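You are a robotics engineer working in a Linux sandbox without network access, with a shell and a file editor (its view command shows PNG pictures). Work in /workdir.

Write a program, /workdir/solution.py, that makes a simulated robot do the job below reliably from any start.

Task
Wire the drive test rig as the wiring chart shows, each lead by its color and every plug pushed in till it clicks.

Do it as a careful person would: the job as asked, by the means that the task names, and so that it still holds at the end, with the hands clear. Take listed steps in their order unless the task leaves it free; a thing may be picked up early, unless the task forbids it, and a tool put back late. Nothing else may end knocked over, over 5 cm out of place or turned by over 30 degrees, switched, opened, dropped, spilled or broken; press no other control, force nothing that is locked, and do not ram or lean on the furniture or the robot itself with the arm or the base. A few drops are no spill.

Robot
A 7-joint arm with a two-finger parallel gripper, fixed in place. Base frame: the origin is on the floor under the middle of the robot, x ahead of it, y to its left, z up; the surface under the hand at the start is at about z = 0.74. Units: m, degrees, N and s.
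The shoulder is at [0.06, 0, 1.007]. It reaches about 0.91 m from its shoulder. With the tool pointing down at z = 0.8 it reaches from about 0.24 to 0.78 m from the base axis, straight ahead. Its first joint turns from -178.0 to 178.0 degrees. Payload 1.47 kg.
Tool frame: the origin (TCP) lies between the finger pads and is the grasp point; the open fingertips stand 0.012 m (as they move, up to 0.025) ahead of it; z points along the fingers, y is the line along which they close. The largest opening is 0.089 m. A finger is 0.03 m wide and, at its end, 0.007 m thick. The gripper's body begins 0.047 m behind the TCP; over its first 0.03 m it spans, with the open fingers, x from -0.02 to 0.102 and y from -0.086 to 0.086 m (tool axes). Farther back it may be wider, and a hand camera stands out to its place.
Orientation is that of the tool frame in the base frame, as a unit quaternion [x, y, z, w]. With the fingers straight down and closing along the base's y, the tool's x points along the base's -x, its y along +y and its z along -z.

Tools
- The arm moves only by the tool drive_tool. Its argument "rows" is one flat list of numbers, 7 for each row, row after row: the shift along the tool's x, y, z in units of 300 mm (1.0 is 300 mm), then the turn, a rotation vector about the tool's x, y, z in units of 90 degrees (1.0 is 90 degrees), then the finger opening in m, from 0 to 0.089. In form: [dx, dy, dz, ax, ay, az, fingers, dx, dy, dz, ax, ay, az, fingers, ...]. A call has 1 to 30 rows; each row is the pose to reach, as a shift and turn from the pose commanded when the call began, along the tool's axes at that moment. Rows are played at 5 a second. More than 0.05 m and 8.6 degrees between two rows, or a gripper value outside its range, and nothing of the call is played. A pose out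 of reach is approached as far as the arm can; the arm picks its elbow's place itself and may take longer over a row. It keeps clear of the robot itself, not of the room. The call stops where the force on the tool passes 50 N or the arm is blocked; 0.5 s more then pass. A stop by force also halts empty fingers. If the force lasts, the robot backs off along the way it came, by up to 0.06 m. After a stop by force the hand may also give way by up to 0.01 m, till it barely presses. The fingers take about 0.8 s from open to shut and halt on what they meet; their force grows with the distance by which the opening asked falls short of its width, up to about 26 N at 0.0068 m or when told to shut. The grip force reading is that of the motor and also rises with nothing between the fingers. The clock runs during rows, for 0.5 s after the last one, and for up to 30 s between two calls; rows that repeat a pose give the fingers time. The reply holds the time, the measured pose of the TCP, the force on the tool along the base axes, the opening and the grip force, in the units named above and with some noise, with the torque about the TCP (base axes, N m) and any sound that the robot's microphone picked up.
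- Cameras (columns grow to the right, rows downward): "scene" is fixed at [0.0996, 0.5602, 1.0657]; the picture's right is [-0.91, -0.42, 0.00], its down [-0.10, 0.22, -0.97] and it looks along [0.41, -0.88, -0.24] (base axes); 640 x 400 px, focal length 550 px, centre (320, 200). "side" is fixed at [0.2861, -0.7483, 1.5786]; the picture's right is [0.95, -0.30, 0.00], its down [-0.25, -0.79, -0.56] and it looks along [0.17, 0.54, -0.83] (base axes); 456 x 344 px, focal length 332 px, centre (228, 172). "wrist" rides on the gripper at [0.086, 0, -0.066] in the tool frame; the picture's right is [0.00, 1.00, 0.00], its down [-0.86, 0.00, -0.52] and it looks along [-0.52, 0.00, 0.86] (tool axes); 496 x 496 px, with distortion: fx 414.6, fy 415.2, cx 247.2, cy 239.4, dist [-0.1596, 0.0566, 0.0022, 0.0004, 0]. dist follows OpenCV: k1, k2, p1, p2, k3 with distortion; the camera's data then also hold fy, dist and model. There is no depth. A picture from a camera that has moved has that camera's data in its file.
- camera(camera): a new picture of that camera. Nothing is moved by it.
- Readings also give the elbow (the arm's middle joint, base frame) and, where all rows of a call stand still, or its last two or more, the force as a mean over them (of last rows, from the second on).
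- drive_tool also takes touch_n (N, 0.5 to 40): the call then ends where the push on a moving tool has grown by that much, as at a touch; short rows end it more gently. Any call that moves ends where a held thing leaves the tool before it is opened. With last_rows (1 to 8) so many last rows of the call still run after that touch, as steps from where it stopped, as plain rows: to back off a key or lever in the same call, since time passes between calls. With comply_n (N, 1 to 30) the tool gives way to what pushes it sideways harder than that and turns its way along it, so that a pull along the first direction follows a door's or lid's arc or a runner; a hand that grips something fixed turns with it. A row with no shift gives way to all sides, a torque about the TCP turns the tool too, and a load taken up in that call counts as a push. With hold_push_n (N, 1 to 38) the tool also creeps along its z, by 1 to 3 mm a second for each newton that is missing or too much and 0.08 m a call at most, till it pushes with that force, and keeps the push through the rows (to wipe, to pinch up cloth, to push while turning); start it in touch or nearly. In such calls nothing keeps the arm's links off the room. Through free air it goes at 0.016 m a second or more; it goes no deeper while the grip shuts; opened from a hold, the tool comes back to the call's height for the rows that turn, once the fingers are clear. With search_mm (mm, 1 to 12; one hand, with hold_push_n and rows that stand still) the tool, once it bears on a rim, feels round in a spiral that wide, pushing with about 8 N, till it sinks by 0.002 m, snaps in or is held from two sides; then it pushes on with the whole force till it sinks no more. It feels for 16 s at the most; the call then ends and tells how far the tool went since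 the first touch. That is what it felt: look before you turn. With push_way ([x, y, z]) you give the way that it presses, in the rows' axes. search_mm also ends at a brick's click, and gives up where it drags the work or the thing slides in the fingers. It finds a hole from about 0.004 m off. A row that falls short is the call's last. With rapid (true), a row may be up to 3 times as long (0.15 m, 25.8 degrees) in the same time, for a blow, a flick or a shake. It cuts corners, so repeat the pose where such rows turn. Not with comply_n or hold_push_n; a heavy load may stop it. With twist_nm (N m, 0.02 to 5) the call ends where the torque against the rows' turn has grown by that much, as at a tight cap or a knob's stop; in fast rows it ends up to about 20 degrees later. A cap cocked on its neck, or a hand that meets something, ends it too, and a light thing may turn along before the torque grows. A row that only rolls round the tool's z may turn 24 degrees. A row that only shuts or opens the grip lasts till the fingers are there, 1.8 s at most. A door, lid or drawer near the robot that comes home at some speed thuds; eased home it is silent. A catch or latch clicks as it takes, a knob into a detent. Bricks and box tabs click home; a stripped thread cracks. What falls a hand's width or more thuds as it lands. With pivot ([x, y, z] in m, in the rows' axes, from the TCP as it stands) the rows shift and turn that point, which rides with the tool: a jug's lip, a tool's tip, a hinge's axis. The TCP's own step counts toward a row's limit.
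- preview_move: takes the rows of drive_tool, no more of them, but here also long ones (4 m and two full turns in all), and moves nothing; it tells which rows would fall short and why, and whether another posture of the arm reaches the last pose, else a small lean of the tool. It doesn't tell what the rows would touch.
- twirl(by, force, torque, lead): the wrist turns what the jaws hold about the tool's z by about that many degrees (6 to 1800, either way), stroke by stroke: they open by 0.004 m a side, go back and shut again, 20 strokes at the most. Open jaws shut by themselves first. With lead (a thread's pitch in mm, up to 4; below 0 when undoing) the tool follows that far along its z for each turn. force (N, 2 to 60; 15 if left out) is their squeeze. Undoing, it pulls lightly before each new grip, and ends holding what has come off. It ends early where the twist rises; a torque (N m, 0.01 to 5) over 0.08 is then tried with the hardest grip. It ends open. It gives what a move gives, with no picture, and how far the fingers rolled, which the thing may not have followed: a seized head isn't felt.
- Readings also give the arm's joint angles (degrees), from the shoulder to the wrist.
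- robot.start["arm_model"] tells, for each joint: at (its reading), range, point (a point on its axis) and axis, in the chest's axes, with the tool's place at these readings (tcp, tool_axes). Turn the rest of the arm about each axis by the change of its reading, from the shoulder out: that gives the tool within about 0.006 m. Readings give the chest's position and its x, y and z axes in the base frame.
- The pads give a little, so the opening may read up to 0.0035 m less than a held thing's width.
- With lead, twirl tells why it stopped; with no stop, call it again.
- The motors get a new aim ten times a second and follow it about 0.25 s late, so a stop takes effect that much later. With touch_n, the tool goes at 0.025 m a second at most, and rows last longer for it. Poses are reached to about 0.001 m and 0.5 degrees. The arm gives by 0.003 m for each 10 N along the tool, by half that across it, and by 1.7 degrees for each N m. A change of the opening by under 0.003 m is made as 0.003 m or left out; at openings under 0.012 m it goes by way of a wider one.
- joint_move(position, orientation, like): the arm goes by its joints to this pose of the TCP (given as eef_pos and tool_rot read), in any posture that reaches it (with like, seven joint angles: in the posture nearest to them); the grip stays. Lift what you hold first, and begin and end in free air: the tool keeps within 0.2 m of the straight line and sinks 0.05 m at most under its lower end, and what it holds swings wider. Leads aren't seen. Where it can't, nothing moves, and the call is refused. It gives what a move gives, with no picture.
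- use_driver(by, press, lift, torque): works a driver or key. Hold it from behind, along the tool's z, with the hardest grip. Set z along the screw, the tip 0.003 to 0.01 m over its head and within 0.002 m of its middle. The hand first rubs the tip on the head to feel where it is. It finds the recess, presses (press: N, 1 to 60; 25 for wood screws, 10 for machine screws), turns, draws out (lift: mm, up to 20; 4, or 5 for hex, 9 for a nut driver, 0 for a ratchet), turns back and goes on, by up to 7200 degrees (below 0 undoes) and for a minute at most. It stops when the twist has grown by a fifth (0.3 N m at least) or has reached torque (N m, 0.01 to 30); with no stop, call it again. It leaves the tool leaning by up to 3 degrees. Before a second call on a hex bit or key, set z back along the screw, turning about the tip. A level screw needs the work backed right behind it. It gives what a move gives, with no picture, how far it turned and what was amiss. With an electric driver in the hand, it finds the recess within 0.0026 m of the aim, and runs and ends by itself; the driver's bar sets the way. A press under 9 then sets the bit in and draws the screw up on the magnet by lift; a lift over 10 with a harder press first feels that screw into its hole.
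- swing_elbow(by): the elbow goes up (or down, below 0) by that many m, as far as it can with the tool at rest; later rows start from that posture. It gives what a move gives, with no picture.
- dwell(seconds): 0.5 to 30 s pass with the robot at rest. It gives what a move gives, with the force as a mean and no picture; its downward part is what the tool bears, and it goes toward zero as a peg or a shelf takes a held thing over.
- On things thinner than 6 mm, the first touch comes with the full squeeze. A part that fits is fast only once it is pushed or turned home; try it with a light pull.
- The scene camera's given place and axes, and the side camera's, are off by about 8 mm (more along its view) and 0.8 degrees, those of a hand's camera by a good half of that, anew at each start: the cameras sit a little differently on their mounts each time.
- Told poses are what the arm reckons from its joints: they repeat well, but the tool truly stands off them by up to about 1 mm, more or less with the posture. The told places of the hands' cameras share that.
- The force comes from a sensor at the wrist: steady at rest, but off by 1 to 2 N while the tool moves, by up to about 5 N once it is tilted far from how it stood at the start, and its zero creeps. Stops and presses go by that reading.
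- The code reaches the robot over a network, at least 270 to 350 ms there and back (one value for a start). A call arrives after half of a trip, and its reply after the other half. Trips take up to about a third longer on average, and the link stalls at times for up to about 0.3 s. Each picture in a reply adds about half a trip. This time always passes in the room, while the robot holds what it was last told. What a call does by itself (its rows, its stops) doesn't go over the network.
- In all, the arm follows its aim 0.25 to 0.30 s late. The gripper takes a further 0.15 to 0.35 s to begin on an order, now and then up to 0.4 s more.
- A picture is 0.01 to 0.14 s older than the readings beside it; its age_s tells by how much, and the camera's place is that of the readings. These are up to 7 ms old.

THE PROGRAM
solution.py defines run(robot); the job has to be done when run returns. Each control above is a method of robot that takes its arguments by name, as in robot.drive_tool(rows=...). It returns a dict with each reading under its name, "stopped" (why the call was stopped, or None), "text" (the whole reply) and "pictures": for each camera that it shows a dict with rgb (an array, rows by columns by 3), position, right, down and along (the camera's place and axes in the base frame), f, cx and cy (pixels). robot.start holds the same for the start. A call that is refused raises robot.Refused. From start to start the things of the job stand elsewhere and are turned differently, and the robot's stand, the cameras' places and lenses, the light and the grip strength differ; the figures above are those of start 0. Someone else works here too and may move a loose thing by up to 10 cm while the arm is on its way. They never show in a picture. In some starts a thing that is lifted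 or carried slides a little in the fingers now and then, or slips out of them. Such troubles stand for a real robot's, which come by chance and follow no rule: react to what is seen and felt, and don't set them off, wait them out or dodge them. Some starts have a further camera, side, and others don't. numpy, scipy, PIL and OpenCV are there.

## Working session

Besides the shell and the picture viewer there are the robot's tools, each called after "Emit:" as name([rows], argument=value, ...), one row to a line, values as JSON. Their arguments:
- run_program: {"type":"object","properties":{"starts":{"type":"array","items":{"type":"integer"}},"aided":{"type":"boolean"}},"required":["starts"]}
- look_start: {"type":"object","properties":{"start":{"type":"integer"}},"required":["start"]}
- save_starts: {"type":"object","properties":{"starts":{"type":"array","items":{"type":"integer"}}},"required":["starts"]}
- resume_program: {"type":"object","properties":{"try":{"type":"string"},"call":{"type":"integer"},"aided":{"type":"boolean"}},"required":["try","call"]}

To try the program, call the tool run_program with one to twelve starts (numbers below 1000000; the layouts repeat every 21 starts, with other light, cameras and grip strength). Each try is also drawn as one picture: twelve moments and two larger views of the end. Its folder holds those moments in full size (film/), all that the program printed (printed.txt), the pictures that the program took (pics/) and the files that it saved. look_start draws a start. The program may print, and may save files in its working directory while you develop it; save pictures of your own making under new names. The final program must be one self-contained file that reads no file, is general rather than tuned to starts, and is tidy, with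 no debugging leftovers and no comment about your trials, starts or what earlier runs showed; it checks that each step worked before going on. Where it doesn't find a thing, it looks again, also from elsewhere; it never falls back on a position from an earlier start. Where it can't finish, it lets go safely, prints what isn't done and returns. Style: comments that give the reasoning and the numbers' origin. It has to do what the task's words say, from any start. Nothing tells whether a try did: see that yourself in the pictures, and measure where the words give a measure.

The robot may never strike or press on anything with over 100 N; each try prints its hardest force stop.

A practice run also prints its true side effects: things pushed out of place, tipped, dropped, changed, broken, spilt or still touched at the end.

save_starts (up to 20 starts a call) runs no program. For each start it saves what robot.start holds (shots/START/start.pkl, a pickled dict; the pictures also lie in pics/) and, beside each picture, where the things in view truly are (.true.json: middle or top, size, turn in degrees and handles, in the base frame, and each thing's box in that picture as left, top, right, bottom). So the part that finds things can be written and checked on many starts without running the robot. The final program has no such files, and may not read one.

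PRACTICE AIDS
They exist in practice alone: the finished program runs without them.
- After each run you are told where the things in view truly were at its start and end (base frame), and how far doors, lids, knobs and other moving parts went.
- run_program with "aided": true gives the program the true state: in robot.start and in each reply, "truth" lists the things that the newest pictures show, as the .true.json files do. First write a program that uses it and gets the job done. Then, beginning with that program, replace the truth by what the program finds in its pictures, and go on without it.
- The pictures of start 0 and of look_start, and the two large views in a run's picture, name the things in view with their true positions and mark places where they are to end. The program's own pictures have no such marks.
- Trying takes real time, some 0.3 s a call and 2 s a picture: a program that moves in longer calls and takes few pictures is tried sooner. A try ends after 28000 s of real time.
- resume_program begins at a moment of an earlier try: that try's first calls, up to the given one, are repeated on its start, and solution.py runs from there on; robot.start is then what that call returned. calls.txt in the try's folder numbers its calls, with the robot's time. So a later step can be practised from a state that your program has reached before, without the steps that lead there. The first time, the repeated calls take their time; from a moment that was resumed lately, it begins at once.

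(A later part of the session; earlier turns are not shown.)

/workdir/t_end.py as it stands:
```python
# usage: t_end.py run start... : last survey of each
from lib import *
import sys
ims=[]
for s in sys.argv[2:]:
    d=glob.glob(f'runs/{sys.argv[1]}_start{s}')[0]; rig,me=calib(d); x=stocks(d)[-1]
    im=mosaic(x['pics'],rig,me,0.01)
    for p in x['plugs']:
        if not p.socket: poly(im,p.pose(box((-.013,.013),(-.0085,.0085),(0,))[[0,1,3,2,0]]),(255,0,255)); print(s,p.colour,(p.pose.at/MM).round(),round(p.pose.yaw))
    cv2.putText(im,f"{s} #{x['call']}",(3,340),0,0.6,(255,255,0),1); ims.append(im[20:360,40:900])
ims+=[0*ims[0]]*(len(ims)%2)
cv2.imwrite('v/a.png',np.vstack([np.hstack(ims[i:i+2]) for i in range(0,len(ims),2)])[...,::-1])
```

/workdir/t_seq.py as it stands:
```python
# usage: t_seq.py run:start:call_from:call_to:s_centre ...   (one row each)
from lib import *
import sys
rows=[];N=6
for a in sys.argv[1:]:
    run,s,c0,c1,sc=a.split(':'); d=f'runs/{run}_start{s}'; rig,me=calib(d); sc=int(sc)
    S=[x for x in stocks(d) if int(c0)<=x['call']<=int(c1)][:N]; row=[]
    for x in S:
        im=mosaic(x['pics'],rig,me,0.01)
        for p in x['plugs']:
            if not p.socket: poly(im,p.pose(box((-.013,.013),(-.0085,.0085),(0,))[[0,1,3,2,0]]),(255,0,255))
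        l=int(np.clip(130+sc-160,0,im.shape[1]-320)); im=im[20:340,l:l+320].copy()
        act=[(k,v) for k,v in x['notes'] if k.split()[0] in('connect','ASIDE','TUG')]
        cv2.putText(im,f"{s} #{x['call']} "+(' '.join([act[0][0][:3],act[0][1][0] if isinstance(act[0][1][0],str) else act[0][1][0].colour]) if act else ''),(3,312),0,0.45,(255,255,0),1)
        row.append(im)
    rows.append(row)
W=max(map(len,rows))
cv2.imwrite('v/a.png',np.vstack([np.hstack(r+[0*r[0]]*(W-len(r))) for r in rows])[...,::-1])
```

Emit:
run_program(starts=[21,24,27,29,32,33,37,38,40,22,25,34])

```text
start 21: the program ran to its end; ended at 1308 s after 702 calls; force stops 0; side effects: none; picture: runs/017_start21/film.png
truly, at the start (base frame, m): red lead middle [0.282, 0.014, 0.743]; red plug middle [0.377, 0.033, 0.747], turned -93.0 degrees; red plug middle [0.375, -0.015, 0.746], turned -93.0 degrees; black lead middle [0.397, 0.023, 0.743]; black plug middle [0.496, 0.001, 0.746], turned -117.0 degrees; black plug middle [0.475, -0.042, 0.746], turned -117.0 degrees; orange lead middle [0.349, -0.193, 0.743]; orange plug middle [0.449, -0.114, 0.746], turned -65.0 degrees; orange plug middle [0.475, -0.157, 0.746], turned -64.0 degrees; white lead middle [0.363, -0.204, 0.745]; white plug middle [0.458, -0.21, 0.747], turned -110.0 degrees; white plug middle [0.444, -0.257, 0.746], turned -109.0 degrees; blue lead middle [0.338, -0.394, 0.743]; blue plug middle [0.435, -0.326, 0.746], turned -67.0 degrees; blue plug middle [0.454, -0.37, 0.746], turned -67.0 degrees; yellow lead middle [0.399, -0.478, 0.743]
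truly, at the end (base frame, m): red lead middle [0.455, 0.067, 0.767]; red plug middle [0.546, 0.103, 0.782], turned -90.0 degrees; red plug middle [0.546, 0.031, 0.782], turned -90.0 degrees; black lead middle [0.453, -0.059, 0.765]; black plug middle [0.547, -0.009, 0.782], turned -90.0 degrees; black plug middle [0.547, -0.108, 0.782], turned -90.0 degrees; orange lead middle [0.445, -0.181, 0.763]; orange plug middle [0.547, -0.049, 0.782], turned -90.0 degrees; orange plug middle [0.547, -0.311, 0.782], turned -91.0 degrees; white lead middle [0.477, -0.258, 0.765]; white plug middle [0.545, -0.192, 0.782], turned -78.0 degrees; white plug middle [0.547, -0.25, 0.782], turned -90.0 degrees; blue lead middle [0.446, -0.249, 0.763]; blue plug middle [0.549, -0.148, 0.782], turned -90.0 degrees; blue plug middle [0.549, -0.351, 0.782], turned -90.0 degrees; yellow lead middle [0.457, -0.446, 0.763]
not seated: set()
wall 2228 cpu 162 calls 702

start 24: the program ran to its end; ended at 1076 s after 599 calls; force stops 3, the hardest at 76 N; side effects: none; picture: runs/017_start24/film.png
truly, at the start (base frame, m): red lead middle [0.395, 0.52, 0.743]; red plug middle [0.483, 0.559, 0.746], turned -81.0 degrees; red plug middle [0.491, 0.512, 0.746], turned -81.0 degrees; black lead middle [0.347, 0.387, 0.743]; black plug middle [0.445, 0.411, 0.746], turned -90.0 degrees; black plug middle [0.445, 0.363, 0.746], turned -90.0 degrees; orange lead middle [0.385, 0.344, 0.749]; orange plug middle [0.507, 0.355, 0.747], turned -91.0 degrees; orange plug middle [0.506, 0.307, 0.746], turned -92.0 degrees; white lead middle [0.413, 0.22, 0.743]; white plug middle [0.507, 0.199, 0.746], turned -117.0 degrees; white plug middle [0.485, 0.156, 0.746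], turned -117.0 degrees; blue lead middle [0.374, 0.061, 0.743]; blue plug middle [0.492, 0.071, 0.746], turned -97.0 degrees; blue plug middle [0.486, 0.023, 0.746], turned -97.0 degrees; yellow lead middle [0.327, -0.01, 0.743]
truly, at the end (base frame, m): red lead middle [0.455, 0.466, 0.767]; red plug middle [0.546, 0.502, 0.783], turned -89.0 degrees; red plug middle [0.546, 0.431, 0.782], turned -90.0 degrees; black lead middle [0.452, 0.341, 0.763]; black plug middle [0.547, 0.391, 0.782], turned -90.0 degrees; black plug middle [0.547, 0.292, 0.782], turned -90.0 degrees; orange lead middle [0.441, 0.226, 0.766]; orange plug middle [0.547, 0.351, 0.782], turned -90.0 degrees; orange plug middle [0.547, 0.089, 0.782], turned -90.0 degrees; white lead middle [0.456, 0.182, 0.762]; white plug middle [0.546, 0.212, 0.782], turned -90.0 degrees; white plug middle [0.546, 0.151, 0.782], turned -90.0 degrees; blue lead middle [0.445, 0.151, 0.762]; blue plug middle [0.548, 0.252, 0.781], turned -90.0 degrees; blue plug middle [0.548, 0.049, 0.782], turned -90.0 degrees; yellow lead middle [0.457, -0.043, 0.763]
not seated: set()
wall 1799 cpu 128 calls 599

start 27: the program ran to its end; ended at 2616 s after 1501 calls; force stops 0; side effects: none; picture: runs/017_start27/film.png
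truly, at the start (base frame, m): red lead middle [0.541, -0.021, 0.743]; red plug middle [0.637, -0.026, 0.746], turned -108.0 degrees; red plug middle [0.623, -0.072, 0.746], turned -108.0 degrees; black lead middle [0.441, -0.105, 0.743]; black plug middle [0.536, -0.142, 0.746], turned -125.0 degrees; black plug middle [0.508, -0.181, 0.746], turned -125.0 degrees; orange lead middle [0.369, -0.19, 0.743]; orange plug middle [0.488, -0.242, 0.747], turned -123.0 degrees; orange plug middle [0.46, -0.28, 0.746], turned -124.0 degrees; white lead middle [0.486, -0.24, 0.743]; white plug middle [0.58, -0.261, 0.746], turned -117.0 degrees; white plug middle [0.558, -0.304, 0.746], turned -117.0 degrees; blue lead middle [0.347, -0.274, 0.743]; blue plug middle [0.445, -0.338, 0.746], turned -135.0 degrees; blue plug middle [0.412, -0.372, 0.746], turned -135.0 degrees; yellow lead middle [0.246, -0.411, 0.743]
truly, at the end (base frame, m): red lead middle [0.61, -0.073, 0.753]; red plug middle [0.531, 0.071, 0.746], turned 19.0 degrees; red plug middle [0.727, -0.186, 0.781], turned -139.0 degrees; black lead middle [0.596, -0.185, 0.762]; black plug middle [0.698, -0.216, 0.782], turned -135.0 degrees; black plug middle [0.628, -0.286, 0.782], turned -135.0 degrees; orange lead middle [0.514, -0.255, 0.773]; orange plug middle [0.669, -0.244, 0.782], turned -134.0 degrees; orange plug middle [0.484, -0.429, 0.781], turned -135.0 degrees; white lead middle [0.451, -0.303, 0.755]; white plug middle [0.54, -0.25, 0.746], turned -77.0 degrees; white plug middle [0.528, -0.386, 0.783], turned -135.0 degrees; blue lead middle [0.466, -0.341, 0.77]; blue plug middle [0.598, -0.315, 0.782], turned -129.0 degrees; blue plug middle [0.458, -0.459, 0.782], turned -135.0 degrees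; yellow lead middle [0.327, -0.46, 0.765]
Traceback (most recent call last):
  File "solution.py", line 1599, in run
    try: _run(tap)
         ~~~~^^^^^
  File "solution.py", line 1548, in run
    job.do()
    ~~~~~~^^
  File "solution.py", line 1538, in do
    self.take_stock()
    ~~~~~~~~~~~~~~~^^
  File "solution.py", line 1275, in take_stock
    for picture, tool in self.survey(between)]
                         ~~~~~~~~~~~^^^^^^^^^
  File "solution.py", line 1215, in survey
    self.travel(raised(arm.aim, TRAVEL_Z),
    ~~~~~~~~~~~^^^^^^^^^^^^^^^^^^^^^^^^^^^
  File "solution.py", line 1169, in travel
    if not self.arm.can_follow(stops):
           ~~~~~~~~~~~~~~~~~~~^^^^^^^
  File "solution.py", line 764, in can_follow
    return "would fall short" not in self.robot.preview_move(rows=rows)["text"]
                                     ~~~~~~~~~~~~~~~~~~~~~~~^^^^^^^^^^^
  File "solution.py", line 1584, in call
    if s.n > 1500: raise RuntimeError('too many calls')
                   ^^^^^^^^^^^^^^^^^^^^^^^^^^^^^^^^^^^^
RuntimeError: too many calls

wall 4208 cpu 355 calls 1501

start 29: the program ran to its end; ended at 1419 s after 769 calls; force stops 0; side effects: none; picture: runs/017_start29/film.png
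truly, at the start (base frame, m): red lead middle [0.38, 0.349, 0.743]; red plug middle [0.472, 0.378, 0.746], turned -87.0 degrees; red plug middle [0.474, 0.33, 0.746], turned -87.0 degrees; black lead middle [0.455, 0.449, 0.743]; black plug middle [0.556, 0.441, 0.746], turned -108.0 degrees; black plug middle [0.541, 0.395, 0.746], turned -108.0 degrees; orange lead middle [0.382, 0.274, 0.742]; orange plug middle [0.509, 0.293, 0.746], turned -92.0 degrees; orange plug middle [0.508, 0.245, 0.746], turned -92.0 degrees; white lead middle [0.466, 0.203, 0.743]; white plug middle [0.562, 0.201, 0.746], turned -105.0 degrees; white plug middle [0.549, 0.155, 0.746], turned -105.0 degrees; blue lead middle [0.415, 0.011, 0.745]; blue plug middle [0.5, 0.091, 0.746], turned -61.0 degrees; blue plug middle [0.523, 0.049, 0.746], turned -61.0 degrees; yellow lead middle [0.349, -0.022, 0.743]
truly, at the end (base frame, m): red lead middle [0.505, 0.467, 0.765]; red plug middle [0.596, 0.503, 0.782], turned -90.0 degrees; red plug middle [0.596, 0.431, 0.782], turned -90.0 degrees; black lead middle [0.502, 0.341, 0.764]; black plug middle [0.597, 0.391, 0.782], turned -90.0 degrees; black plug middle [0.597, 0.292, 0.782], turned -90.0 degrees; orange lead middle [0.491, 0.22, 0.761]; orange plug middle [0.597, 0.351, 0.782], turned -90.0 degrees; orange plug middle [0.597, 0.089, 0.782], turned -90.0 degrees; white lead middle [0.506, 0.182, 0.763]; white plug middle [0.596, 0.212, 0.782], turned -90.0 degrees; white plug middle [0.596, 0.151, 0.782], turned -90.0 degrees; blue lead middle [0.495, 0.147, 0.764]; blue plug middle [0.598, 0.252, 0.782], turned -90.0 degrees; blue plug middle [0.598, 0.049, 0.782], turned -90.0 degrees; yellow lead middle [0.513, -0.066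, 0.77]
not seated: set()
wall 2370 cpu 155 calls 769

start 32: the program ran to its end; ended at 943 s after 536 calls; force stops 0; side effects: none; picture: runs/017_start32/film.png
truly, at the start (base frame, m): red lead middle [0.408, 0.458, 0.743]; red plug middle [0.502, 0.479, 0.746], turned -92.0 degrees; red plug middle [0.5, 0.431, 0.746], turned -92.0 degrees; black lead middle [0.357, 0.296, 0.743]; black plug middle [0.451, 0.332, 0.746], turned -83.0 degrees; black plug middle [0.457, 0.284, 0.746], turned -83.0 degrees; orange lead middle [0.435, 0.256, 0.742]; orange plug middle [0.547, 0.317, 0.746], turned -108.0 degrees; orange plug middle [0.532, 0.271, 0.746], turned -108.0 degrees; white lead middle [0.434, 0.165, 0.743]; white plug middle [0.53, 0.162, 0.746], turned -106.0 degrees; white plug middle [0.516, 0.116, 0.746], turned -106.0 degrees; blue lead middle [0.383, 0.007, 0.743]; blue plug middle [0.485, 0.066, 0.746], turned -72.0 degrees; blue plug middle [0.5, 0.021, 0.746], turned -72.0 degrees; yellow lead middle [0.446, -0.102, 0.744]
truly, at the end (base frame, m): red lead middle [0.505, 0.417, 0.765]; red plug middle [0.596, 0.453, 0.782], turned -90.0 degrees; red plug middle [0.596, 0.381, 0.782], turned -90.0 degrees; black lead middle [0.502, 0.292, 0.762]; black plug middle [0.597, 0.341, 0.782], turned -90.0 degrees; black plug middle [0.596, 0.242, 0.781], turned -90.0 degrees; orange lead middle [0.502, 0.151, 0.762]; orange plug middle [0.597, 0.301, 0.782], turned -90.0 degrees; orange plug middle [0.596, 0.039, 0.782], turned -90.0 degrees; white lead middle [0.506, 0.132, 0.763]; white plug middle [0.596, 0.162, 0.782], turned -90.0 degrees; white plug middle [0.596, 0.101, 0.782], turned -90.0 degrees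; blue lead middle [0.496, 0.102, 0.762]; blue plug middle [0.598, 0.202, 0.782], turned -90.0 degrees; blue plug middle [0.598, -0.001, 0.782], turned -90.0 degrees; yellow lead middle [0.508, -0.094, 0.763]
not seated: set()
wall 1606 cpu 118 calls 536

start 33: the program ran to its end; ended at 1055 s after 588 calls; force stops 0; side effects: none; picture: runs/017_start33/film.png
truly, at the start (base frame, m): red lead middle [0.377, 0.339, 0.743]; red plug middle [0.443, 0.412, 0.746], turned -55.0 degrees; red plug middle [0.466, 0.369, 0.746], turned -55.0 degrees; black lead middle [0.349, 0.362, 0.745]; black plug middle [0.442, 0.306, 0.747], turned -131.0 degrees; black plug middle [0.385, 0.269, 0.748], turned -140.0 degrees; orange lead middle [0.382, 0.26, 0.743]; orange plug middle [0.509, 0.235, 0.746], turned -112.0 degrees; orange plug middle [0.49, 0.191, 0.746], turned -115.0 degrees; white lead middle [0.347, 0.042, 0.744]; white plug middle [0.431, 0.092, 0.746], turned -71.0 degrees; white plug middle [0.439, 0.049, 0.746], turned -71.0 degrees; blue lead middle [0.37, -0.02, 0.744]; blue plug middle [0.483, -0.009, 0.746], turned -101.0 degrees; blue plug middle [0.487, -0.058, 0.746], turned -95.0 degrees; yellow lead middle [0.344, -0.154, 0.744]
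truly, at the end (base frame, m): red lead middle [0.456, 0.367, 0.765]; red plug middle [0.547, 0.403, 0.782], turned -90.0 degrees; red plug middle [0.547, 0.331, 0.782], turned -90.0 degrees; black lead middle [0.452, 0.241, 0.765]; black plug middle [0.547, 0.291, 0.782], turned -90.0 degrees; black plug middle [0.547, 0.192, 0.782], turned -90.0 degrees; orange lead middle [0.44, 0.121, 0.762]; orange plug middle [0.547, 0.251, 0.782], turned -90.0 degrees; orange plug middle [0.546, -0.011, 0.782], turned -90.0 degrees; white lead middle [0.455, 0.083, 0.765]; white plug middle [0.546, 0.112, 0.782], turned -90.0 degrees; white plug middle [0.546, 0.051, 0.782], turned -90.0 degrees; blue lead middle [0.446, 0.051, 0.763]; blue plug middle [0.548, 0.152, 0.783], turned -90.0 degrees; blue plug middle [0.548, -0.051, 0.782], turned -90.0 degrees; yellow lead middle [0.457, -0.144, 0.764]
not seated: set()
wall 1871 cpu 124 calls 588

start 37: the program ran to its end; ended at 964 s after 534 calls; force stops 0; side effects: none; picture: runs/017_start37/film.png
truly, at the start (base frame, m): red lead middle [0.329, 0.564, 0.743]; red plug middle [0.426, 0.564, 0.746], turned -105.0 degrees; red plug middle [0.414, 0.518, 0.746], turned -105.0 degrees; black lead middle [0.398, 0.486, 0.743]; black plug middle [0.498, 0.459, 0.746], turned -124.0 degrees; black plug middle [0.471, 0.419, 0.746], turned -124.0 degrees; orange lead middle [0.311, 0.329, 0.742]; orange plug middle [0.439, 0.334, 0.746], turned -98.0 degrees; orange plug middle [0.432, 0.287, 0.746], turned -98.0 degrees; white lead middle [0.418, 0.218, 0.743]; white plug middle [0.508, 0.252, 0.746], turned -83.0 degrees; white plug middle [0.513, 0.205, 0.746], turned -83.0 degrees; blue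 lead middle [0.309, 0.183, 0.743]; blue plug middle [0.42, 0.222, 0.747], turned -82.0 degrees; blue plug middle [0.426, 0.174, 0.746], turned -83.0 degrees; yellow lead middle [0.397, 0.086, 0.743]
truly, at the end (base frame, m): red lead middle [0.455, 0.517, 0.765]; red plug middle [0.546, 0.553, 0.782], turned -90.0 degrees; red plug middle [0.546, 0.481, 0.782], turned -90.0 degrees; black lead middle [0.453, 0.385, 0.763]; black plug middle [0.547, 0.441, 0.782], turned -90.0 degrees; black plug middle [0.547, 0.342, 0.782], turned -90.0 degrees; orange lead middle [0.44, 0.271, 0.763]; orange plug middle [0.547, 0.401, 0.782], turned -90.0 degrees; orange plug middle [0.547, 0.139, 0.782], turned -90.0 degrees; white lead middle [0.455, 0.229, 0.766]; white plug middle [0.546, 0.262, 0.782], turned -90.0 degrees; white plug middle [0.546, 0.201, 0.782], turned -90.0 degrees; blue lead middle [0.446, 0.202, 0.762]; blue plug middle [0.548, 0.302, 0.782], turned -90.0 degrees; blue plug middle [0.548, 0.099, 0.782], turned -90.0 degrees; yellow lead middle [0.457, 0.007, 0.764]
not seated: set()
wall 1813 cpu 114 calls 534

start 38: the program ran to its end; ended at 898 s after 513 calls; force stops 0; side effects: none; picture: runs/017_start38/film.png
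truly, at the start (base frame, m): red lead middle [0.628, 0.021, 0.743]; red plug middle [0.702, -0.04, 0.746], turned -144.0 degrees; red plug middle [0.664, -0.068, 0.746], turned -144.0 degrees; black lead middle [0.481, -0.054, 0.743]; black plug middle [0.58, -0.073, 0.746], turned -115.0 degrees; black plug middle [0.56, -0.117, 0.746], turned -115.0 degrees; orange lead middle [0.508, -0.129, 0.742]; orange plug middle [0.633, -0.173, 0.746], turned -134.0 degrees; orange plug middle [0.6, -0.208, 0.746], turned -134.0 degrees; white lead middle [0.409, -0.255, 0.743]; white plug middle [0.497, -0.292, 0.746], turned -127.0 degrees; white plug middle [0.468, -0.33, 0.746], turned -127.0 degrees; blue lead middle [0.282, -0.272, 0.743]; blue plug middle [0.382, -0.333, 0.746], turned -133.0 degrees; blue plug middle [0.35, -0.368, 0.746], turned -133.0 degrees; yellow lead middle [0.256, -0.388, 0.743]
truly, at the end (base frame, m): red lead middle [0.652, -0.063, 0.765]; red plug middle [0.742, -0.102, 0.782], turned -135.0 degrees; red plug middle [0.691, -0.152, 0.782], turned -135.0 degrees; black lead middle [0.561, -0.149, 0.762]; black plug middle [0.663, -0.181, 0.781], turned -135.0 degrees; black plug middle [0.593, -0.251, 0.782], turned -135.0 degrees; orange lead middle [0.463, -0.233, 0.761]; orange plug middle [0.635, -0.209, 0.782], turned -135.0 degrees; orange plug middle [0.45, -0.394, 0.782], turned -135.0 degrees; white lead middle [0.448, -0.266, 0.765]; white plug middle [0.536, -0.307, 0.782], turned -135.0 degrees; white plug middle [0.493, -0.35, 0.782], turned -135.0 degrees; blue lead middle [0.422, -0.279, 0.761]; blue plug middle [0.566, -0.28, 0.782], turned -135.0 degrees; blue plug middle [0.422, -0.424, 0.782], turned -135.0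 degrees; yellow lead middle [0.292, -0.425, 0.763]
not seated: set()
wall 1540 cpu 100 calls 513

start 40: the program ran to its end; ended at 1395 s after 755 calls; force stops 0; side effects: none; picture: runs/017_start40/film.png
truly, at the start (base frame, m): red lead middle [0.367, 0.482, 0.743]; red plug middle [0.457, 0.515, 0.746], turned -85.0 degrees; red plug middle [0.462, 0.468, 0.746], turned -85.0 degrees; black lead middle [0.362, 0.335, 0.743]; black plug middle [0.444, 0.394, 0.746], turned -68.0 degrees; black plug middle [0.462, 0.35, 0.746], turned -68.0 degrees; orange lead middle [0.418, 0.245, 0.744]; orange plug middle [0.537, 0.293, 0.746], turned -77.0 degrees; orange plug middle [0.547, 0.247, 0.746], turned -78.0 degrees; white lead middle [0.459, 0.148, 0.75]; white plug middle [0.548, 0.176, 0.746], turned -86.0 degrees; white plug middle [0.552, 0.128, 0.746], turned -86.0 degrees; blue lead middle [0.375, 0.162, 0.743]; blue plug middle [0.48, 0.113, 0.746], turned -126.0 degrees; blue plug middle [0.456, 0.072, 0.746], turned -126.0 degrees; yellow lead middle [0.39, -0.023, 0.743]
truly, at the end (base frame, m): red lead middle [0.505, 0.467, 0.765]; red plug middle [0.596, 0.503, 0.782], turned -90.0 degrees; red plug middle [0.596, 0.431, 0.782], turned -90.0 degrees; black lead middle [0.502, 0.341, 0.764]; black plug middle [0.596, 0.391, 0.782], turned -90.0 degrees; black plug middle [0.597, 0.292, 0.782], turned -90.0 degrees; orange lead middle [0.49, 0.219, 0.763]; orange plug middle [0.596, 0.351, 0.782], turned -90.0 degrees; orange plug middle [0.596, 0.089, 0.783], turned -90.0 degrees; white lead middle [0.503, 0.177, 0.768]; white plug middle [0.596, 0.212, 0.782], turned -90.0 degrees; white plug middle [0.593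, 0.15, 0.781], turned -88.0 degrees; blue lead middle [0.495, 0.15, 0.762]; blue plug middle [0.598, 0.252, 0.782], turned -90.0 degrees; blue plug middle [0.598, 0.049, 0.782], turned -90.0 degrees; yellow lead middle [0.548, -0.021, 0.816]
not seated: set()
wall 2598 cpu 171 calls 755

start 22: the program ran to its end; ended at 888 s after 526 calls; force stops 0; side effects: none; picture: runs/017_start22/film.png
truly, at the start (base frame, m): red lead middle [0.514, 0.431, 0.743]; red plug middle [0.61, 0.421, 0.746], turned -110.0 degrees; red plug middle [0.594, 0.376, 0.746], turned -110.0 degrees; black lead middle [0.471, 0.341, 0.743]; black plug middle [0.571, 0.326, 0.746], turned -112.0 degrees; black plug middle [0.553, 0.282, 0.746], turned -112.0 degrees; orange lead middle [0.421, 0.173, 0.742]; orange plug middle [0.543, 0.216, 0.746], turned -81.0 degrees; orange plug middle [0.55, 0.168, 0.746], turned -81.0 degrees; white lead middle [0.456, 0.072, 0.743]; white plug middle [0.552, 0.08, 0.746], turned -99.0 degrees; white plug middle [0.544, 0.033, 0.746], turned -99.0 degrees; blue lead middle [0.469, -0.058, 0.743]; blue plug middle [0.581, -0.021, 0.746], turned -83.0 degrees; blue plug middle [0.586, -0.069, 0.746], turned -83.0 degrees; yellow lead middle [0.491, -0.15, 0.743]
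truly, at the end (base frame, m): red lead middle [0.555, 0.367, 0.765]; red plug middle [0.646, 0.403, 0.782], turned -90.0 degrees; red plug middle [0.646, 0.331, 0.782], turned -90.0 degrees; black lead middle [0.552, 0.241, 0.765]; black plug middle [0.647, 0.291, 0.782], turned -90.0 degrees; black plug middle [0.647, 0.192, 0.782], turned -90.0 degrees; orange lead middle [0.541, 0.12, 0.761]; orange plug middle [0.647, 0.251, 0.782], turned -90.0 degrees; orange plug middle [0.647, -0.011, 0.782], turned -90.0 degrees; white lead middle [0.556, 0.082, 0.763]; white plug middle [0.646, 0.112, 0.782], turned -90.0 degrees; white plug middle [0.646, 0.051, 0.782], turned -90.0 degrees; blue lead middle [0.546, 0.051, 0.762]; blue plug middle [0.648, 0.152, 0.782], turned -90.0 degrees; blue plug middle [0.648, -0.051, 0.782], turned -90.0 degrees; yellow lead middle [0.558, -0.144, 0.763]
not seated: set()
wall 1546 cpu 109 calls 526

start 25: the program ran to its end; ended at 1038 s after 570 calls; force stops 0; side effects: none; picture: runs/017_start25/film.png
truly, at the start (base frame, m): red lead middle [0.699, 0.015, 0.743]; red plug middle [0.766, -0.054, 0.746], turned -150.0 degrees; red plug middle [0.725, -0.077, 0.746], turned -150.0 degrees; black lead middle [0.603, -0.047, 0.743]; black plug middle [0.654, -0.134, 0.746], turned -163.0 degrees; black plug middle [0.609, -0.148, 0.746], turned -163.0 degrees; orange lead middle [0.481, -0.167, 0.742]; orange plug middle [0.594, -0.228, 0.746], turned -129.0 degrees; orange plug middle [0.564, -0.265, 0.746], turned -129.0 degrees; white lead middle [0.425, -0.237, 0.743]; white plug middle [0.501, -0.296, 0.746], turned -142.0 degrees; white plug middle [0.464, -0.325, 0.746], turned -142.0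 degrees; blue lead middle [0.361, -0.277, 0.743]; blue plug middle [0.42, -0.379, 0.746], turned -162.0 degrees; blue plug middle [0.375, -0.394, 0.746], turned -162.0 degrees; yellow lead middle [0.317, -0.423, 0.743]
truly, at the end (base frame, m): red lead middle [0.688, -0.098, 0.765]; red plug middle [0.777, -0.137, 0.782], turned -135.0 degrees; red plug middle [0.727, -0.188, 0.782], turned -135.0 degrees; black lead middle [0.597, -0.184, 0.762]; black plug middle [0.698, -0.216, 0.782], turned -135.0 degrees; black plug middle [0.628, -0.286, 0.782], turned -135.0 degrees; orange lead middle [0.522, -0.253, 0.774]; orange plug middle [0.67, -0.244, 0.782], turned -135.0 degrees; orange plug middle [0.485, -0.428, 0.782], turned -138.0 degrees; white lead middle [0.486, -0.3, 0.763]; white plug middle [0.572, -0.342, 0.782], turned -135.0 degrees; white plug middle [0.528, -0.386, 0.782], turned -135.0 degrees; blue lead middle [0.458, -0.314, 0.762]; blue plug middle [0.601, -0.315, 0.782], turned -134.0 degrees; blue plug middle [0.458, -0.459, 0.782], turned -135.0 degrees; yellow lead middle [0.328, -0.461, 0.764]
not seated: set()
wall 1916 cpu 128 calls 570

start 34: the program ran to its end; ended at 982 s after 543 calls; force stops 0; side effects: none; picture: runs/017_start34/film.png
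truly, at the start (base frame, m): red lead middle [0.511, -0.06, 0.743]; red plug middle [0.586, -0.12, 0.746], turned -143.0 degrees; red plug middle [0.547, -0.149, 0.746], turned -143.0 degrees; black lead middle [0.63, -0.077, 0.743]; black plug middle [0.712, -0.136, 0.746], turned -139.0 degrees; black plug middle [0.676, -0.167, 0.746], turned -140.0 degrees; orange lead middle [0.462, -0.203, 0.742]; orange plug middle [0.589, -0.226, 0.746], turned -111.0 degrees; orange plug middle [0.572, -0.271, 0.746], turned -111.0 degrees; white lead middle [0.43, -0.266, 0.743]; white plug middle [0.519, -0.304, 0.746], turned -128.0 degrees; white plug middle [0.489, -0.342, 0.746], turned -128.0 degrees; blue lead middle [0.37, -0.302, 0.743]; blue plug middle [0.458, -0.38, 0.746], turned -143.0 degrees; blue plug middle [0.42, -0.409, 0.746], turned -143.0 degrees; yellow lead middle [0.277, -0.427, 0.743]
truly, at the end (base frame, m): red lead middle [0.739, -0.095, 0.762]; red plug middle [0.776, -0.137, 0.783], turned -133.0 degrees; red plug middle [0.727, -0.188, 0.782], turned -135.0 degrees; black lead middle [0.596, -0.184, 0.765]; black plug middle [0.698, -0.216, 0.782], turned -135.0 degrees; black plug middle [0.628, -0.286, 0.782], turned -135.0 degrees; orange lead middle [0.502, -0.262, 0.761]; orange plug middle [0.67, -0.245, 0.782], turned -135.0 degrees; orange plug middle [0.485, -0.43, 0.782], turned -135.0 degrees; white lead middle [0.485, -0.301, 0.762]; white plug middle [0.572, -0.343, 0.782], turned -135.0 degrees; white plug middle [0.528, -0.386, 0.782], turned -135.0 degrees; blue lead middle [0.453, -0.319, 0.761]; blue plug middle [0.6, -0.316, 0.781], turned -132.0 degrees; blue plug middle [0.458, -0.459, 0.782], turned -135.0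 degrees; yellow lead middle [0.328, -0.461, 0.763]
not seated: set()
wall 1833 cpu 111 calls 543
```

```bash
cd /workdir; python3 - <<'E'
import glob,re
for d in sorted(glob.glob('runs/017*')):
    L=[l for l in open(d+'/loud.txt').read().split('\n') if l]
    print('==',d[5:],len(L))
    if d.endswith('27'): L=L[:30]
    for l in L:
        l=re.sub(r' +',' ',re.sub(r' p-?[\d.]+ r-?[\d.]+','',l)); l=re.sub(r'(\d)\.\d*',r'\1',l) if 'TUG' in l else l
        print('   ',l[:110])
E
```

```text
== 017_start21 23
    #181 TUG orange<[ -46 -244 6] y60>0 <[ -95 -325 26] y60> 2 [0 0 0] [-45 -15 0]
    #190 POP
    #200 DOUBT GYRO OUT 0.0
    #200 OUT GYRO OUT [[-0.26 -0.66 0.29]]
    #219 BLOCKED GYRO OUT 0 [-3.94 -0.22 -1.04] 0.017 15.531
    #222 FELT GYRO OUT 4 [ 5.2 0.64 -4.07] <[ -20.5 -352.8 64.5] y0.3>
    #228 BLOCKED GYRO OUT 4 [ 2.8 0.28 -3.46] 0.017 30.913
    #231 FELT GYRO OUT 7 [ 4.29 0.56 -3.89] <[ -21.2 -351.7 64.9] y-0.4>
    #237 BLOCKED GYRO OUT 7 [ 3.16 0.52 -3.54] 0.017 31.522
    #238 TROUBLE the plug did not go in
    #356 TUG orange<[ -94 -238 6] y50>0 <[-116 -265 26] y50> 1 [0 0 0] [-45 15 0]
    #408 TUG orange<[ -12 -176 6] y70>0 <[ -59 -263 28] y53> 5 [0 0 0] [-70 0 0]
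    #460 DOUBT CONTROLLER SENS 0.02105261
    #495 DOUBT CONTROLLER SENS 0.013389502
    #528 DOUBT CONTROLLER SENS 0.019544724
    #561 DOUBT CONTROLLER SENS 0.011853428
    #594 DOUBT CONTROLLER SENS 0.006283314
    #627 DOUBT CONTROLLER SENS 0.00244133
    #630 TUG green<[-143 -554 6] y20>0 <[-185 -575 26] y42> 1 [0 0 0] [-45 -45 0]
    #649 DOUBT CONTROLLER SENS 0.013094348
    #650 TUG green<[-143 -554 6] y60>0 <[-167 -594 26] y65> 1 [0 0 0] [-45 45 0]
    #669 DOUBT CONTROLLER SENS 0.011721109
    #702 DOUBT CONTROLLER SENS 0.0
== 017_start22 1
    #210 TUG orange<[ -94 -248 6] y-30>0 <[-124 -231 26] y-28> 1 [0 0 0] [-45 0 0]
== 017_start24 13
    #143 TUG blue<[ -63 -431 6] y160>0 <[ 56 -496 22] y-28> 10 [0 0 0] [-70 30 0]
    #145 TROUBLE the hand did not get there (stopped in row 2: the force on the tool passed its limit at 50 N (the
    #160 TUG blue<[ -64 -431 6] y160>0 <[ 50 -471 22] y-10> 7 [0 0 0] [-70 30 0]
    #162 TROUBLE the hand did not get there (stopped in row 3: the force on the tool passed its limit at 71 N (the
    #177 TUG blue<[ -64 -431 6] y160>0 <[ 61 -477 22] y-14> 7 [0 0 0] [-70 30 0]
    #179 TROUBLE the hand did not get there (stopped in row 3: the force on the tool passed its limit at 76 N (the
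    #214 BLOCKED CONTROLLER DATA 0 [-5.52 0.28 -1.78] 0.017 30.169
    #217 FELT CONTROLLER DATA 4 [ 1.13 0.34 -1.59] <[ -27. -250.6 65.3] y-0.2>
    #223 BLOCKED CONTROLLER DATA 4 [-4.22 0.13 -1.55] 0.017 30.419
    #226 FELT CONTROLLER DATA 7 [ 1.68 0. -1.33] <[ -26.5 -251.2 65.5] y0.3>
    #348 TUG black<[ -52 -176 6] y-20>0 <[-117 -148 26] y-24> 1 [0 0 0] [-45 -45 0]
    #450 BLOCKED BATTERY OUT 0 [-6.05 0.01 -0.55] 0.017 13.699
    #453 FELT BATTERY OUT 4 [ 5.24 -0.55 -0.6 ] <[-16.3 -1.3 64.1] y1.2>
== 017_start25 3
    #111 TUG orange<[ -81 -194 6] y-170>0 <[ -46 -188 26] y10> 0 [0 0 0] [-45 0 0]
    #229 TUG black<[ -62 -182 6] y-30>0 <[-113 -153 26] y-30> 1 [0 0 0] [-45 -60 0]
    #447 TUG blue<[ -47 -403 6] y10>0 <[-118 -410 26] y7> 1 [0 0 0] [-70 -30 0]
== 017_start27 67
    #79 TUG red<[-166 21 6] y90>0 <[-168 -13 26] y80> 1 [0 0 0] [-45 0 0]
    #105 TUG red<[-211 21 6] y110>0 <[-201 -11 26] y-80> 1 [0 0 0] [-45 0 0]
    #139 TUG red<[-253 22 6] y120>0 <[-235 -7 26] y-58> 1 [0 0 0] [-45 0 0]
    #178 TUG red<[-288 17 6] y140>0 <[-262 -4 26] y-40> 1 [0 0 0] [-45 0 0]
    #217 TUG red<[-311 7 6] y150>0 <[-281 -10 26] y-35> 1 [0 0 0] [-45 0 0]
    #263 TUG red<[-322 2 6] y150>0 <[-292 -14 26] y-30> 1 [0 0 0] [-45 0 0]
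    #309 TUG red<[-327 -2 6] y150>0 <[-296 -20 26] y-30> 1 [0 0 0] [-45 0 0]
    #356 TUG red<[-329 -9 6] y150>0 <[-299 -26 26] y-30> 1 [0 0 0] [-45 0 0]
    #401 TUG red<[-330 -15 6] y150>0 <[-299 -32 26] y-27> 1 [0 0 0] [-45 0 0]
    #448 TUG red<[-331 -18 6] y150>0 <[-290 -41 26] y-27> 1 [0 0 0] [-45 0 0]
    #495 TUG red<[-332 -22 6] y150>0 <[-301 -39 26] y-26> 1 [0 0 0] [-45 0 0]
    #617 TUG orange<[-131 -328 6] y-10>0 <[-231 -275 26] y-68> 1 [0 0 0] [-45 -15 0]
    #701 TUG white<[ -59 -229 6] y40>0 <[ -87 -250 26] y36> 0 [0 0 0] [-45 -15 0]
    #720 MISSING False [blue]
    #735 MISSING True [blue]
    #804 TUG blue<[ -93 -364 6] y40>0 <[-130 -393 26] y36> 1 [0 0 0] [-45 -45 0]
    #845 BLOCKED CONTROLLER DATA 0 [-0.55 0.12 -0.19] 0.017 32.592
    #848 FELT CONTROLLER DATA 4 [ 3.45 0.33 -0.2 ] <[ -20.4 -250.6 63.7] y-0.2>
    #853 BLOCKED CONTROLLER DATA 4 [-0.3 0.07 -0.48] 0.017 30.160
    #856 FELT CONTROLLER DATA 7 [ 3.78 -0.04 -0.39] <[ -20.3 -251.4 63.3] y0.4>
    #861 BLOCKED CONTROLLER DATA 7 [-0.39 0.09 -0.38] 0.017 30.676
    #862 TROUBLE the plug did not go in
    #879 TUG blue<[ -37 -277 6] y40>0 <[-104 -325 26] y33> 1 [0 0 0] [-45 30 0]
    #882 TROUBLE something lay in the fingers' way
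    #897 TUG blue<[ -37 -277 6] y40>0 <[-114 -332 26] y32> 1 [-6 10 8 ] [-45 30 0]
    #900 TROUBLE something lay in the fingers' way
    #915 TUG blue<[ -37 -278 6] y40>0 <[-111 -337 26] y33> 2 [-6 10 8 ] [-45 30 0]
    #918 TROUBLE something lay in the fingers' way
    #933 TUG blue<[ -37 -279 6] y40>0 <[ -90 -327 26] y34> 2 [12 8 0 ] [-45 30 0]
    #942 POP
== 017_start29 24
    #59 BLOCKED BATTERY OUT 0 [-7.3 0.31 -0.37] 0.017 12.634
    #62 FELT BATTERY OUT 4 [ 1.27 -0.83 -0.11] <[-24.1 -0.9 66.6] y-0.8>
    #275 TUG black<[-50 -73 6] y40>0 <[ -89 -100 26] y32> 0 [0 0 0] [-45 -45 0]
    #465 DOUBT POWER HUB 2 0.374035
    #499 TUG green<[ -22 -504 6] y10>0 <[-114 -528 26] y29> 1 [ 17 -31 8 ] [-45 -45 0]
    #508 POP
    #518 DOUBT MOTOR A IN 0.0
    #518 OUT MOTOR A IN [[-0.21 -0.66 0.31]]
    #518 DOUBT MOTOR DRIVER A 0.037104256
    #552 DOUBT MOTOR DRIVER A 0.04969466
    #555 TUG green<[ -48 -505 6] y30>0 <[-128 -556 26] y40> 1 [0 0 0] [-45 -45 0]
    #574 DOUBT MOTOR DRIVER A 0.021015266
    #581 POP
    #606 DOUBT MOTOR DRIVER A 0.0
    #606 OUT MOTOR DRIVER A [[-0.06 -0.54 0.06]]
    #607 TUG yellow<[ -19 -511 6] y40>0 <[-129 -546 26] y14> 3 [-2 11 8 ] [-45 30 0]
    #626 DOUBT POWER HUB 2 0.35224676
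    #627 TUG yellow<[ -20 -514 6] y30>0 <[-121 -545 26] y14> 2 [-5 23 8 ] [-45 30 0]
    #647 TUG yellow<[ -20 -521 6] y20>0 <[-111 -548 26] y8> 3 [ 3 -23 8 ] [-45 30 0]
    #656 POP
    #666 DOUBT MOTOR DRIVER B 0.0
    #666 OUT MOTOR DRIVER B [[-0.21 -0.66 0.31]]
    #666 DOUBT MOTOR B IN 0.0
    #666 OUT MOTOR B IN []
== 017_start32 3
    #92 BLOCKED BATTERY OUT 0 [-6.16 -0.13 -0.39] 0.017 12.070
    #95 FELT BATTERY OUT 4 [ 0.89 -0.42 -0.21] <[-21.5 -0.1 63. ] y0.0>
    #215 TUG blue<[-112 -367 6] y50>0 <[-135 -393 26] y46> 1 [0 0 0] [-45 -15 0]
== 017_start33 7
    #146 TUG blue<[ -21 -426 6] y-40>0 <[ -57 -395 26] y-40> 1 [0 0 0] [-45 15 0]
    #189 BLOCKED CONTROLLER DATA 0 [ 0.33 0.21 -3.92] 0.017 31.804
    #192 FELT CONTROLLER DATA 4 [ 3.88 0.18 -1.67] <[ -20.1 -250.9 62.9] y0.4>
    #199 BLOCKED CONTROLLER DATA 4 [ 0.46 0.12 -3.49] 0.017 32.145
    #202 FELT CONTROLLER DATA 7 [ 5.09 0.16 -3.16] <[ -18.8 -250.9 61.5] y-0.2>
    #208 BLOCKED CONTROLLER DATA 7 [ 0.85 0.3 -3.57] 0.017 31.385
    #209 TROUBLE the plug did not go in
== 017_start34 3
    #99 BLOCKED BATTERY OUT 0 [-1.04 -0.12 0.49] 0.017 31.681
    #102 FELT BATTERY OUT 4 [ 1.43 -0.24 0.28] <[-25. -0.9 66.4] y1.2>
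    #421 TUG black<[-57 -54 6] y40>0 <[-83 -77 26] y47> 0 [0 0 0] [-45 -15 0]
== 017_start37 1
    #284 TUG black<[ -33 -155 6] y-10>0 <[-104 -148 26] y-2> 0 [0 0 0] [-45 -60 0]
== 017_start38 2
    #329 BLOCKED BATTERY OUT 0 [-7.57 -0.34 -0.27] 0.017 13.306
    #332 FELT BATTERY OUT 4 [ 0.36 -0.81 -0.69] <[-22.3 -1.4 63.2] y0.4>
== 017_start40 18
    #234 BLOCKED CONTROLLER DATA 0 [ 4.1 0.48 -3.47] 0.017 33.079
    #237 FELT CONTROLLER DATA 4 [10.83 0.12 -2.41] <[ -16.7 -250.9 63.7] y-0.1>
    #242 BLOCKED CONTROLLER DATA 4 [ 4.5 0.07 -1.99] 0.017 30.548
    #245 FELT CONTROLLER DATA 7 [10.62 0.37 -2.07] <[ -17.6 -250.6 63.2] y0.0>
    #251 BLOCKED CONTROLLER DATA 7 [ 4.27 0.33 -1.74] 0.017 33.928
    #252 TROUBLE the plug did not go in
    #271 TUG blue<[-102 -206 6] y60>0 <[-120 -243 22] y68> 2 [-11 4 8 ] [-45 0 0]
    #274 TROUBLE something lay in the fingers' way
    #289 TUG blue<[ -97 -211 6] y60>0 <[-164 -329 28] y57> 2 [16 25 0 ] [-45 15 0]
    #298 POP
    #308 DOUBT CONTROLLER SENS 0.0
    #308 OUT CONTROLLER SENS [[-0.2 -0.66 0.31]]
    #312 TUG white<[ -35 -271 6] y40>0 <[ -74 -297 26] y30> 1 [0 0 0] [-45 -45 0]
    #369 TUG blue<[ -96 -210 6] y60>0 <[-124 -262 26] y66> 2 [0 0 0] [-45 15 0]
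    #389 TUG blue<[-146 -194 6] y70>0 <[-181 -319 26] y72> 1 [0 0 0] [-45 0 0]
    #546 TUG orange<[ -59 -262 6] y40>0 <[-177 -302 28] y-34> 1 [0 0 0] [-45 45 0]
    #573 TROUBLE the fingers shut to 18.0 mm, not on the plug's sides
    #755 DOUBT MOTOR DRIVER DATA 0.28551525
```

```bash
cd /workdir && python3 t_end.py 017 21 24 25 27 29 34 40 33 >/dev/null
```

```text
(no output)
```

View /workdir/v/a.png

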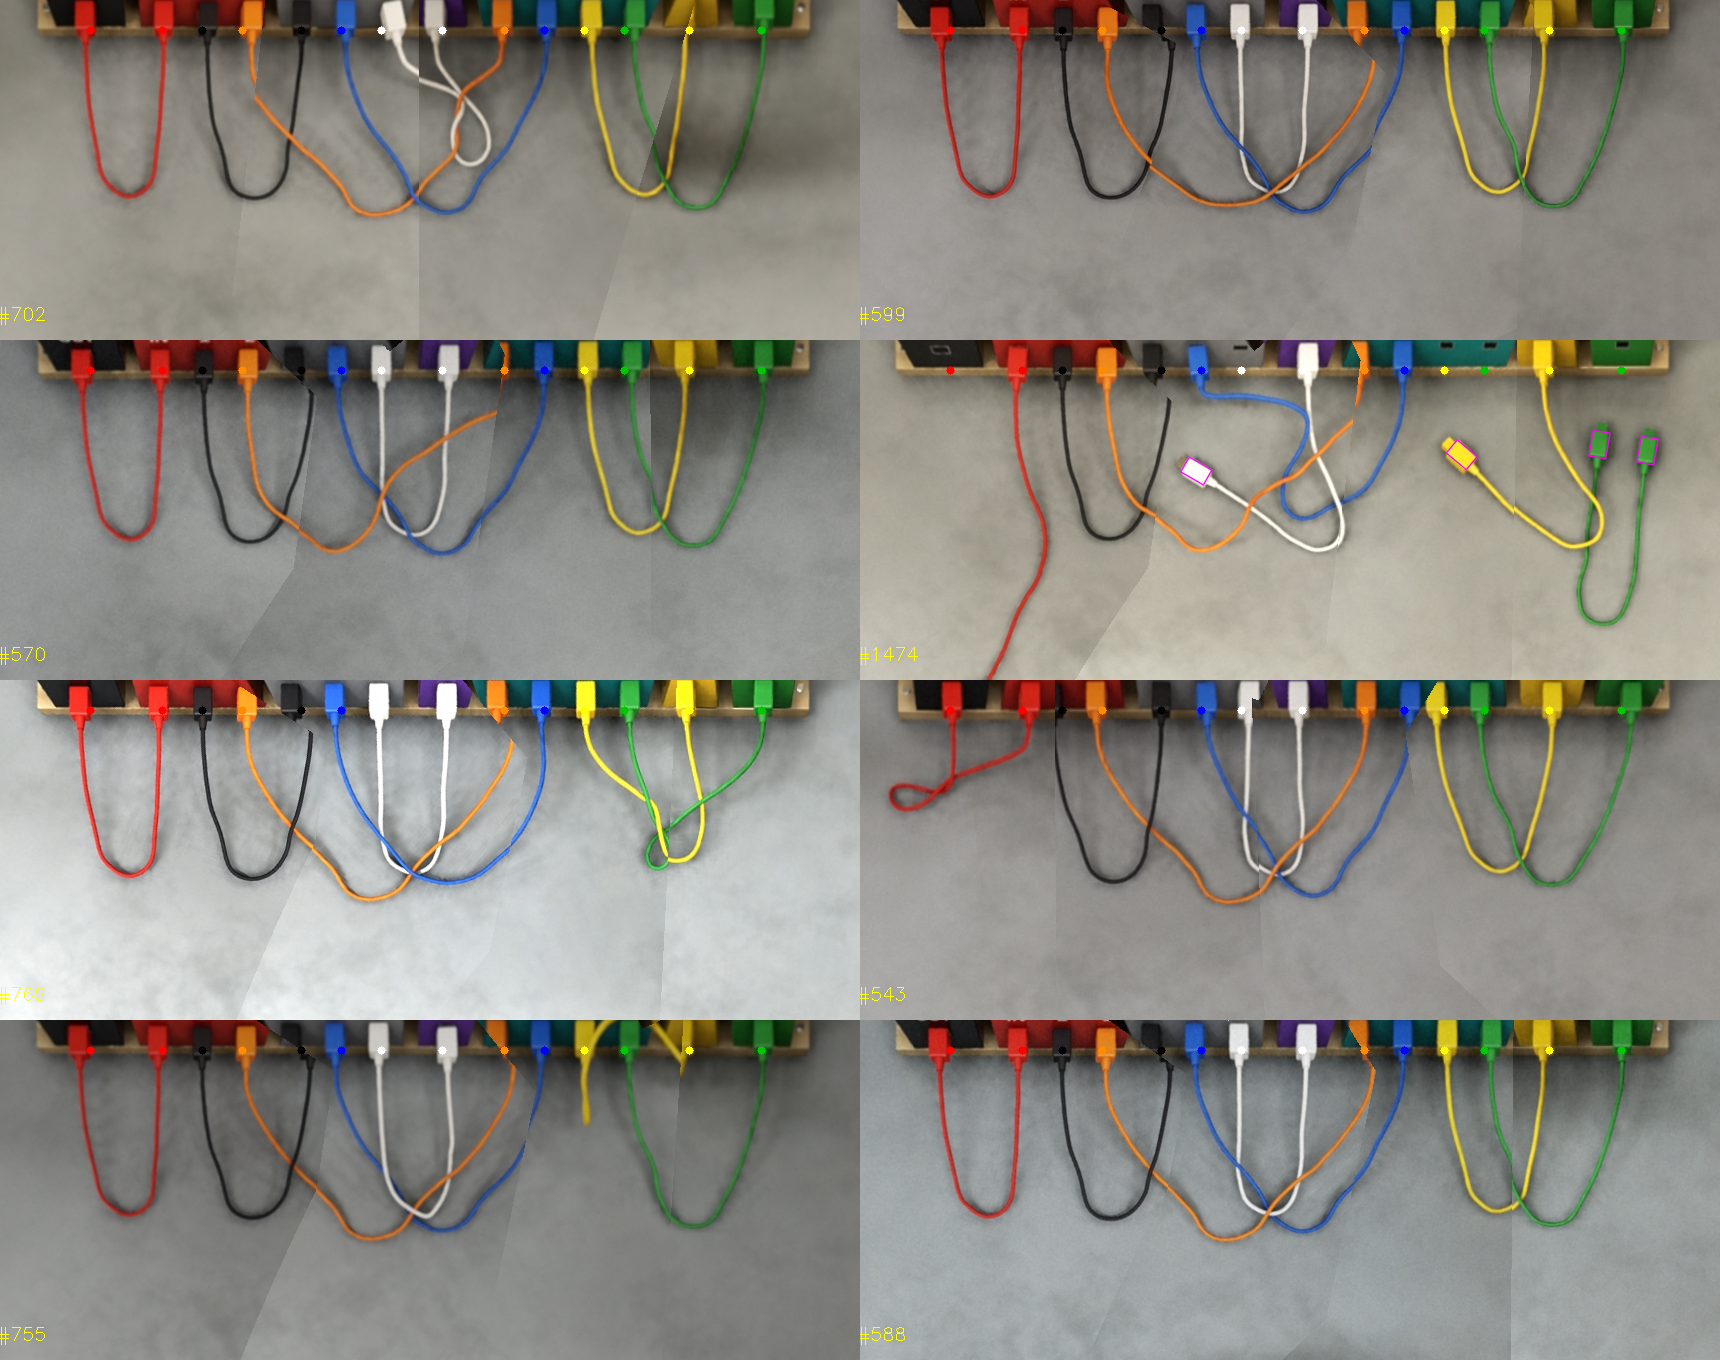

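```bash
cd /workdir && awk '/#181 /,/#191 /' runs/017_start21/log.txt | cut -c1-210; awk '/#499 /,/#509 /' runs/017_start29/log.txt | cut -c1-210; python3 t_seq.py 017:21:150:260:300 017:29:430:580:560 017:29:581:800:560 017:40:200:330:280 017:40:680:800:560 017:34:40:130:60
```

```text
      #181 preview_move every row is in reach
TUG orange<[ -46.5 -244.     6.5] y60.0 p0.0 r0.0>0.94 <[ -95.1 -325.6   26.3] y60.0 p0.0 r0.0> 2.042 [0. 0. 0.] [-45. -15.   0.]
      #182 drive t=324.1 p=[0.4657, -0.2209, 0.8585] F=[0.2, -0.1, -0.1] gap=0.016 q=[0, 8, -30, 128, 6, 46, 87]  
      #183 drive t=325.4 p=[0.4653, -0.2233, 0.8067] F=[0.4, 0.2, 0.2] gap=0.016 q=[-1, 15, -28, 129, 11, 38, 83]  
      #184 drive t=328.4 p=[0.465, -0.223, 0.7663] F=[0.5, 0.1, 0.3] gap=0.016 q=[-3, 21, -25, 130, 16, 32, 80]  
      #185 drive t=330.1 p=[0.4649, -0.2231, 0.7657] F=[0.43, 0.1, 0.22] gap=0.0032 q=[-3, 21, -25, 130, 16, 32, 80]  
      #186 drive t=333.0 p=[0.4203, -0.238, 0.7685] F=[1.0, 0.5, 0.2] gap=0.0027 q=[-5, 16, -27, 136, 15, 30, 76]  
tugged True 0.003
      #187 drive t=335.4 p=[0.4201, -0.2382, 0.7677] F=[1.27, 0.39, -0.09] gap=0.0151 q=[-5, 16, -27, 137, 15, 30, 76]  
      #188 drive t=337.1 p=[0.4184, -0.2372, 0.8244] F=[5.9, 0.9, -2.4] gap=0.016 q=[-2, 7, -31, 136, 6, 38, 82]  
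      #189 preview_move every row is in reach
POP
      #190 drive t=340.9 p=[0.3015, -0.5578, 1.0335] F=[-0.1, 0.6, 0.1] gap=0.0888 q=[-38, 34, -45, 68, 24, 87, 101]  {'heard': 'pop'}
      #191 camera 
      #499 preview_move every row is in reach
TUG green<[ -22.8 -504.1    6.5] y10.0 p0.0 r0.0>0.74 <[-114.2 -528.2   26.3] y29.0 p0.0 r0.0> 1.988 [ 17.45 -31.49   8.  ] [-45. -45.   0.]
      #500 drive t=921.2 p=[0.4939, -0.0233, 0.8577] F=[1.2, 0.5, -0.6] gap=0.0157 q=[79, 42, -89, 130, 49, 62, 112]  
      #501 drive t=922.7 p=[0.513, -0.0574, 0.8147] F=[1.0, -0.1, 0.3] gap=0.0157 q=[66, 44, -78, 127, 54, 57, 107]  
      #502 drive t=928.2 p=[0.4967, -0.0241, 0.7665] F=[1.1, -0.4, 0.4] gap=0.0157 q=[68, 46, -71, 131, 61, 51, 106]  
      #503 drive t=929.7 p=[0.4966, -0.0242, 0.7664] F=[0.99, -0.18, 0.29] gap=0.0 q=[68, 46, -71, 131, 61, 51, 106]  
      #504 drive t=933.3 p=[0.4597, -0.0617, 0.7684] F=[3.0, 0.3, 0.1] gap=0.0 q=[69, 42, -75, 138, 60, 48, 100] stopped in row 12: the force on the tool changed by as much as was asked; the commanded po 
tugged False 0.000
      #505 drive t=934.8 p=[0.4605, -0.0613, 0.7691] F=[4.61, 0.54, 0.63] gap=0.0151 q=[69, 42, -75, 138, 60, 48, 100]  
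      #506 drive t=936.5 p=[0.4602, -0.0604, 0.8252] F=[13.3, 0.9, -3.9] gap=0.0157 q=[79, 40, -89, 138, 52, 54, 105]  
      #507 preview_move every row is in reach
POP
      #508 drive t=939.5 p=[0.4042, -0.157, 1.0464] F=[1.3, -0.3, 0.1] gap=0.0887 q=[72, 41, -117, 113, 28, 94, 127]  {'heard': 'pop'}
      #509 camera 
```

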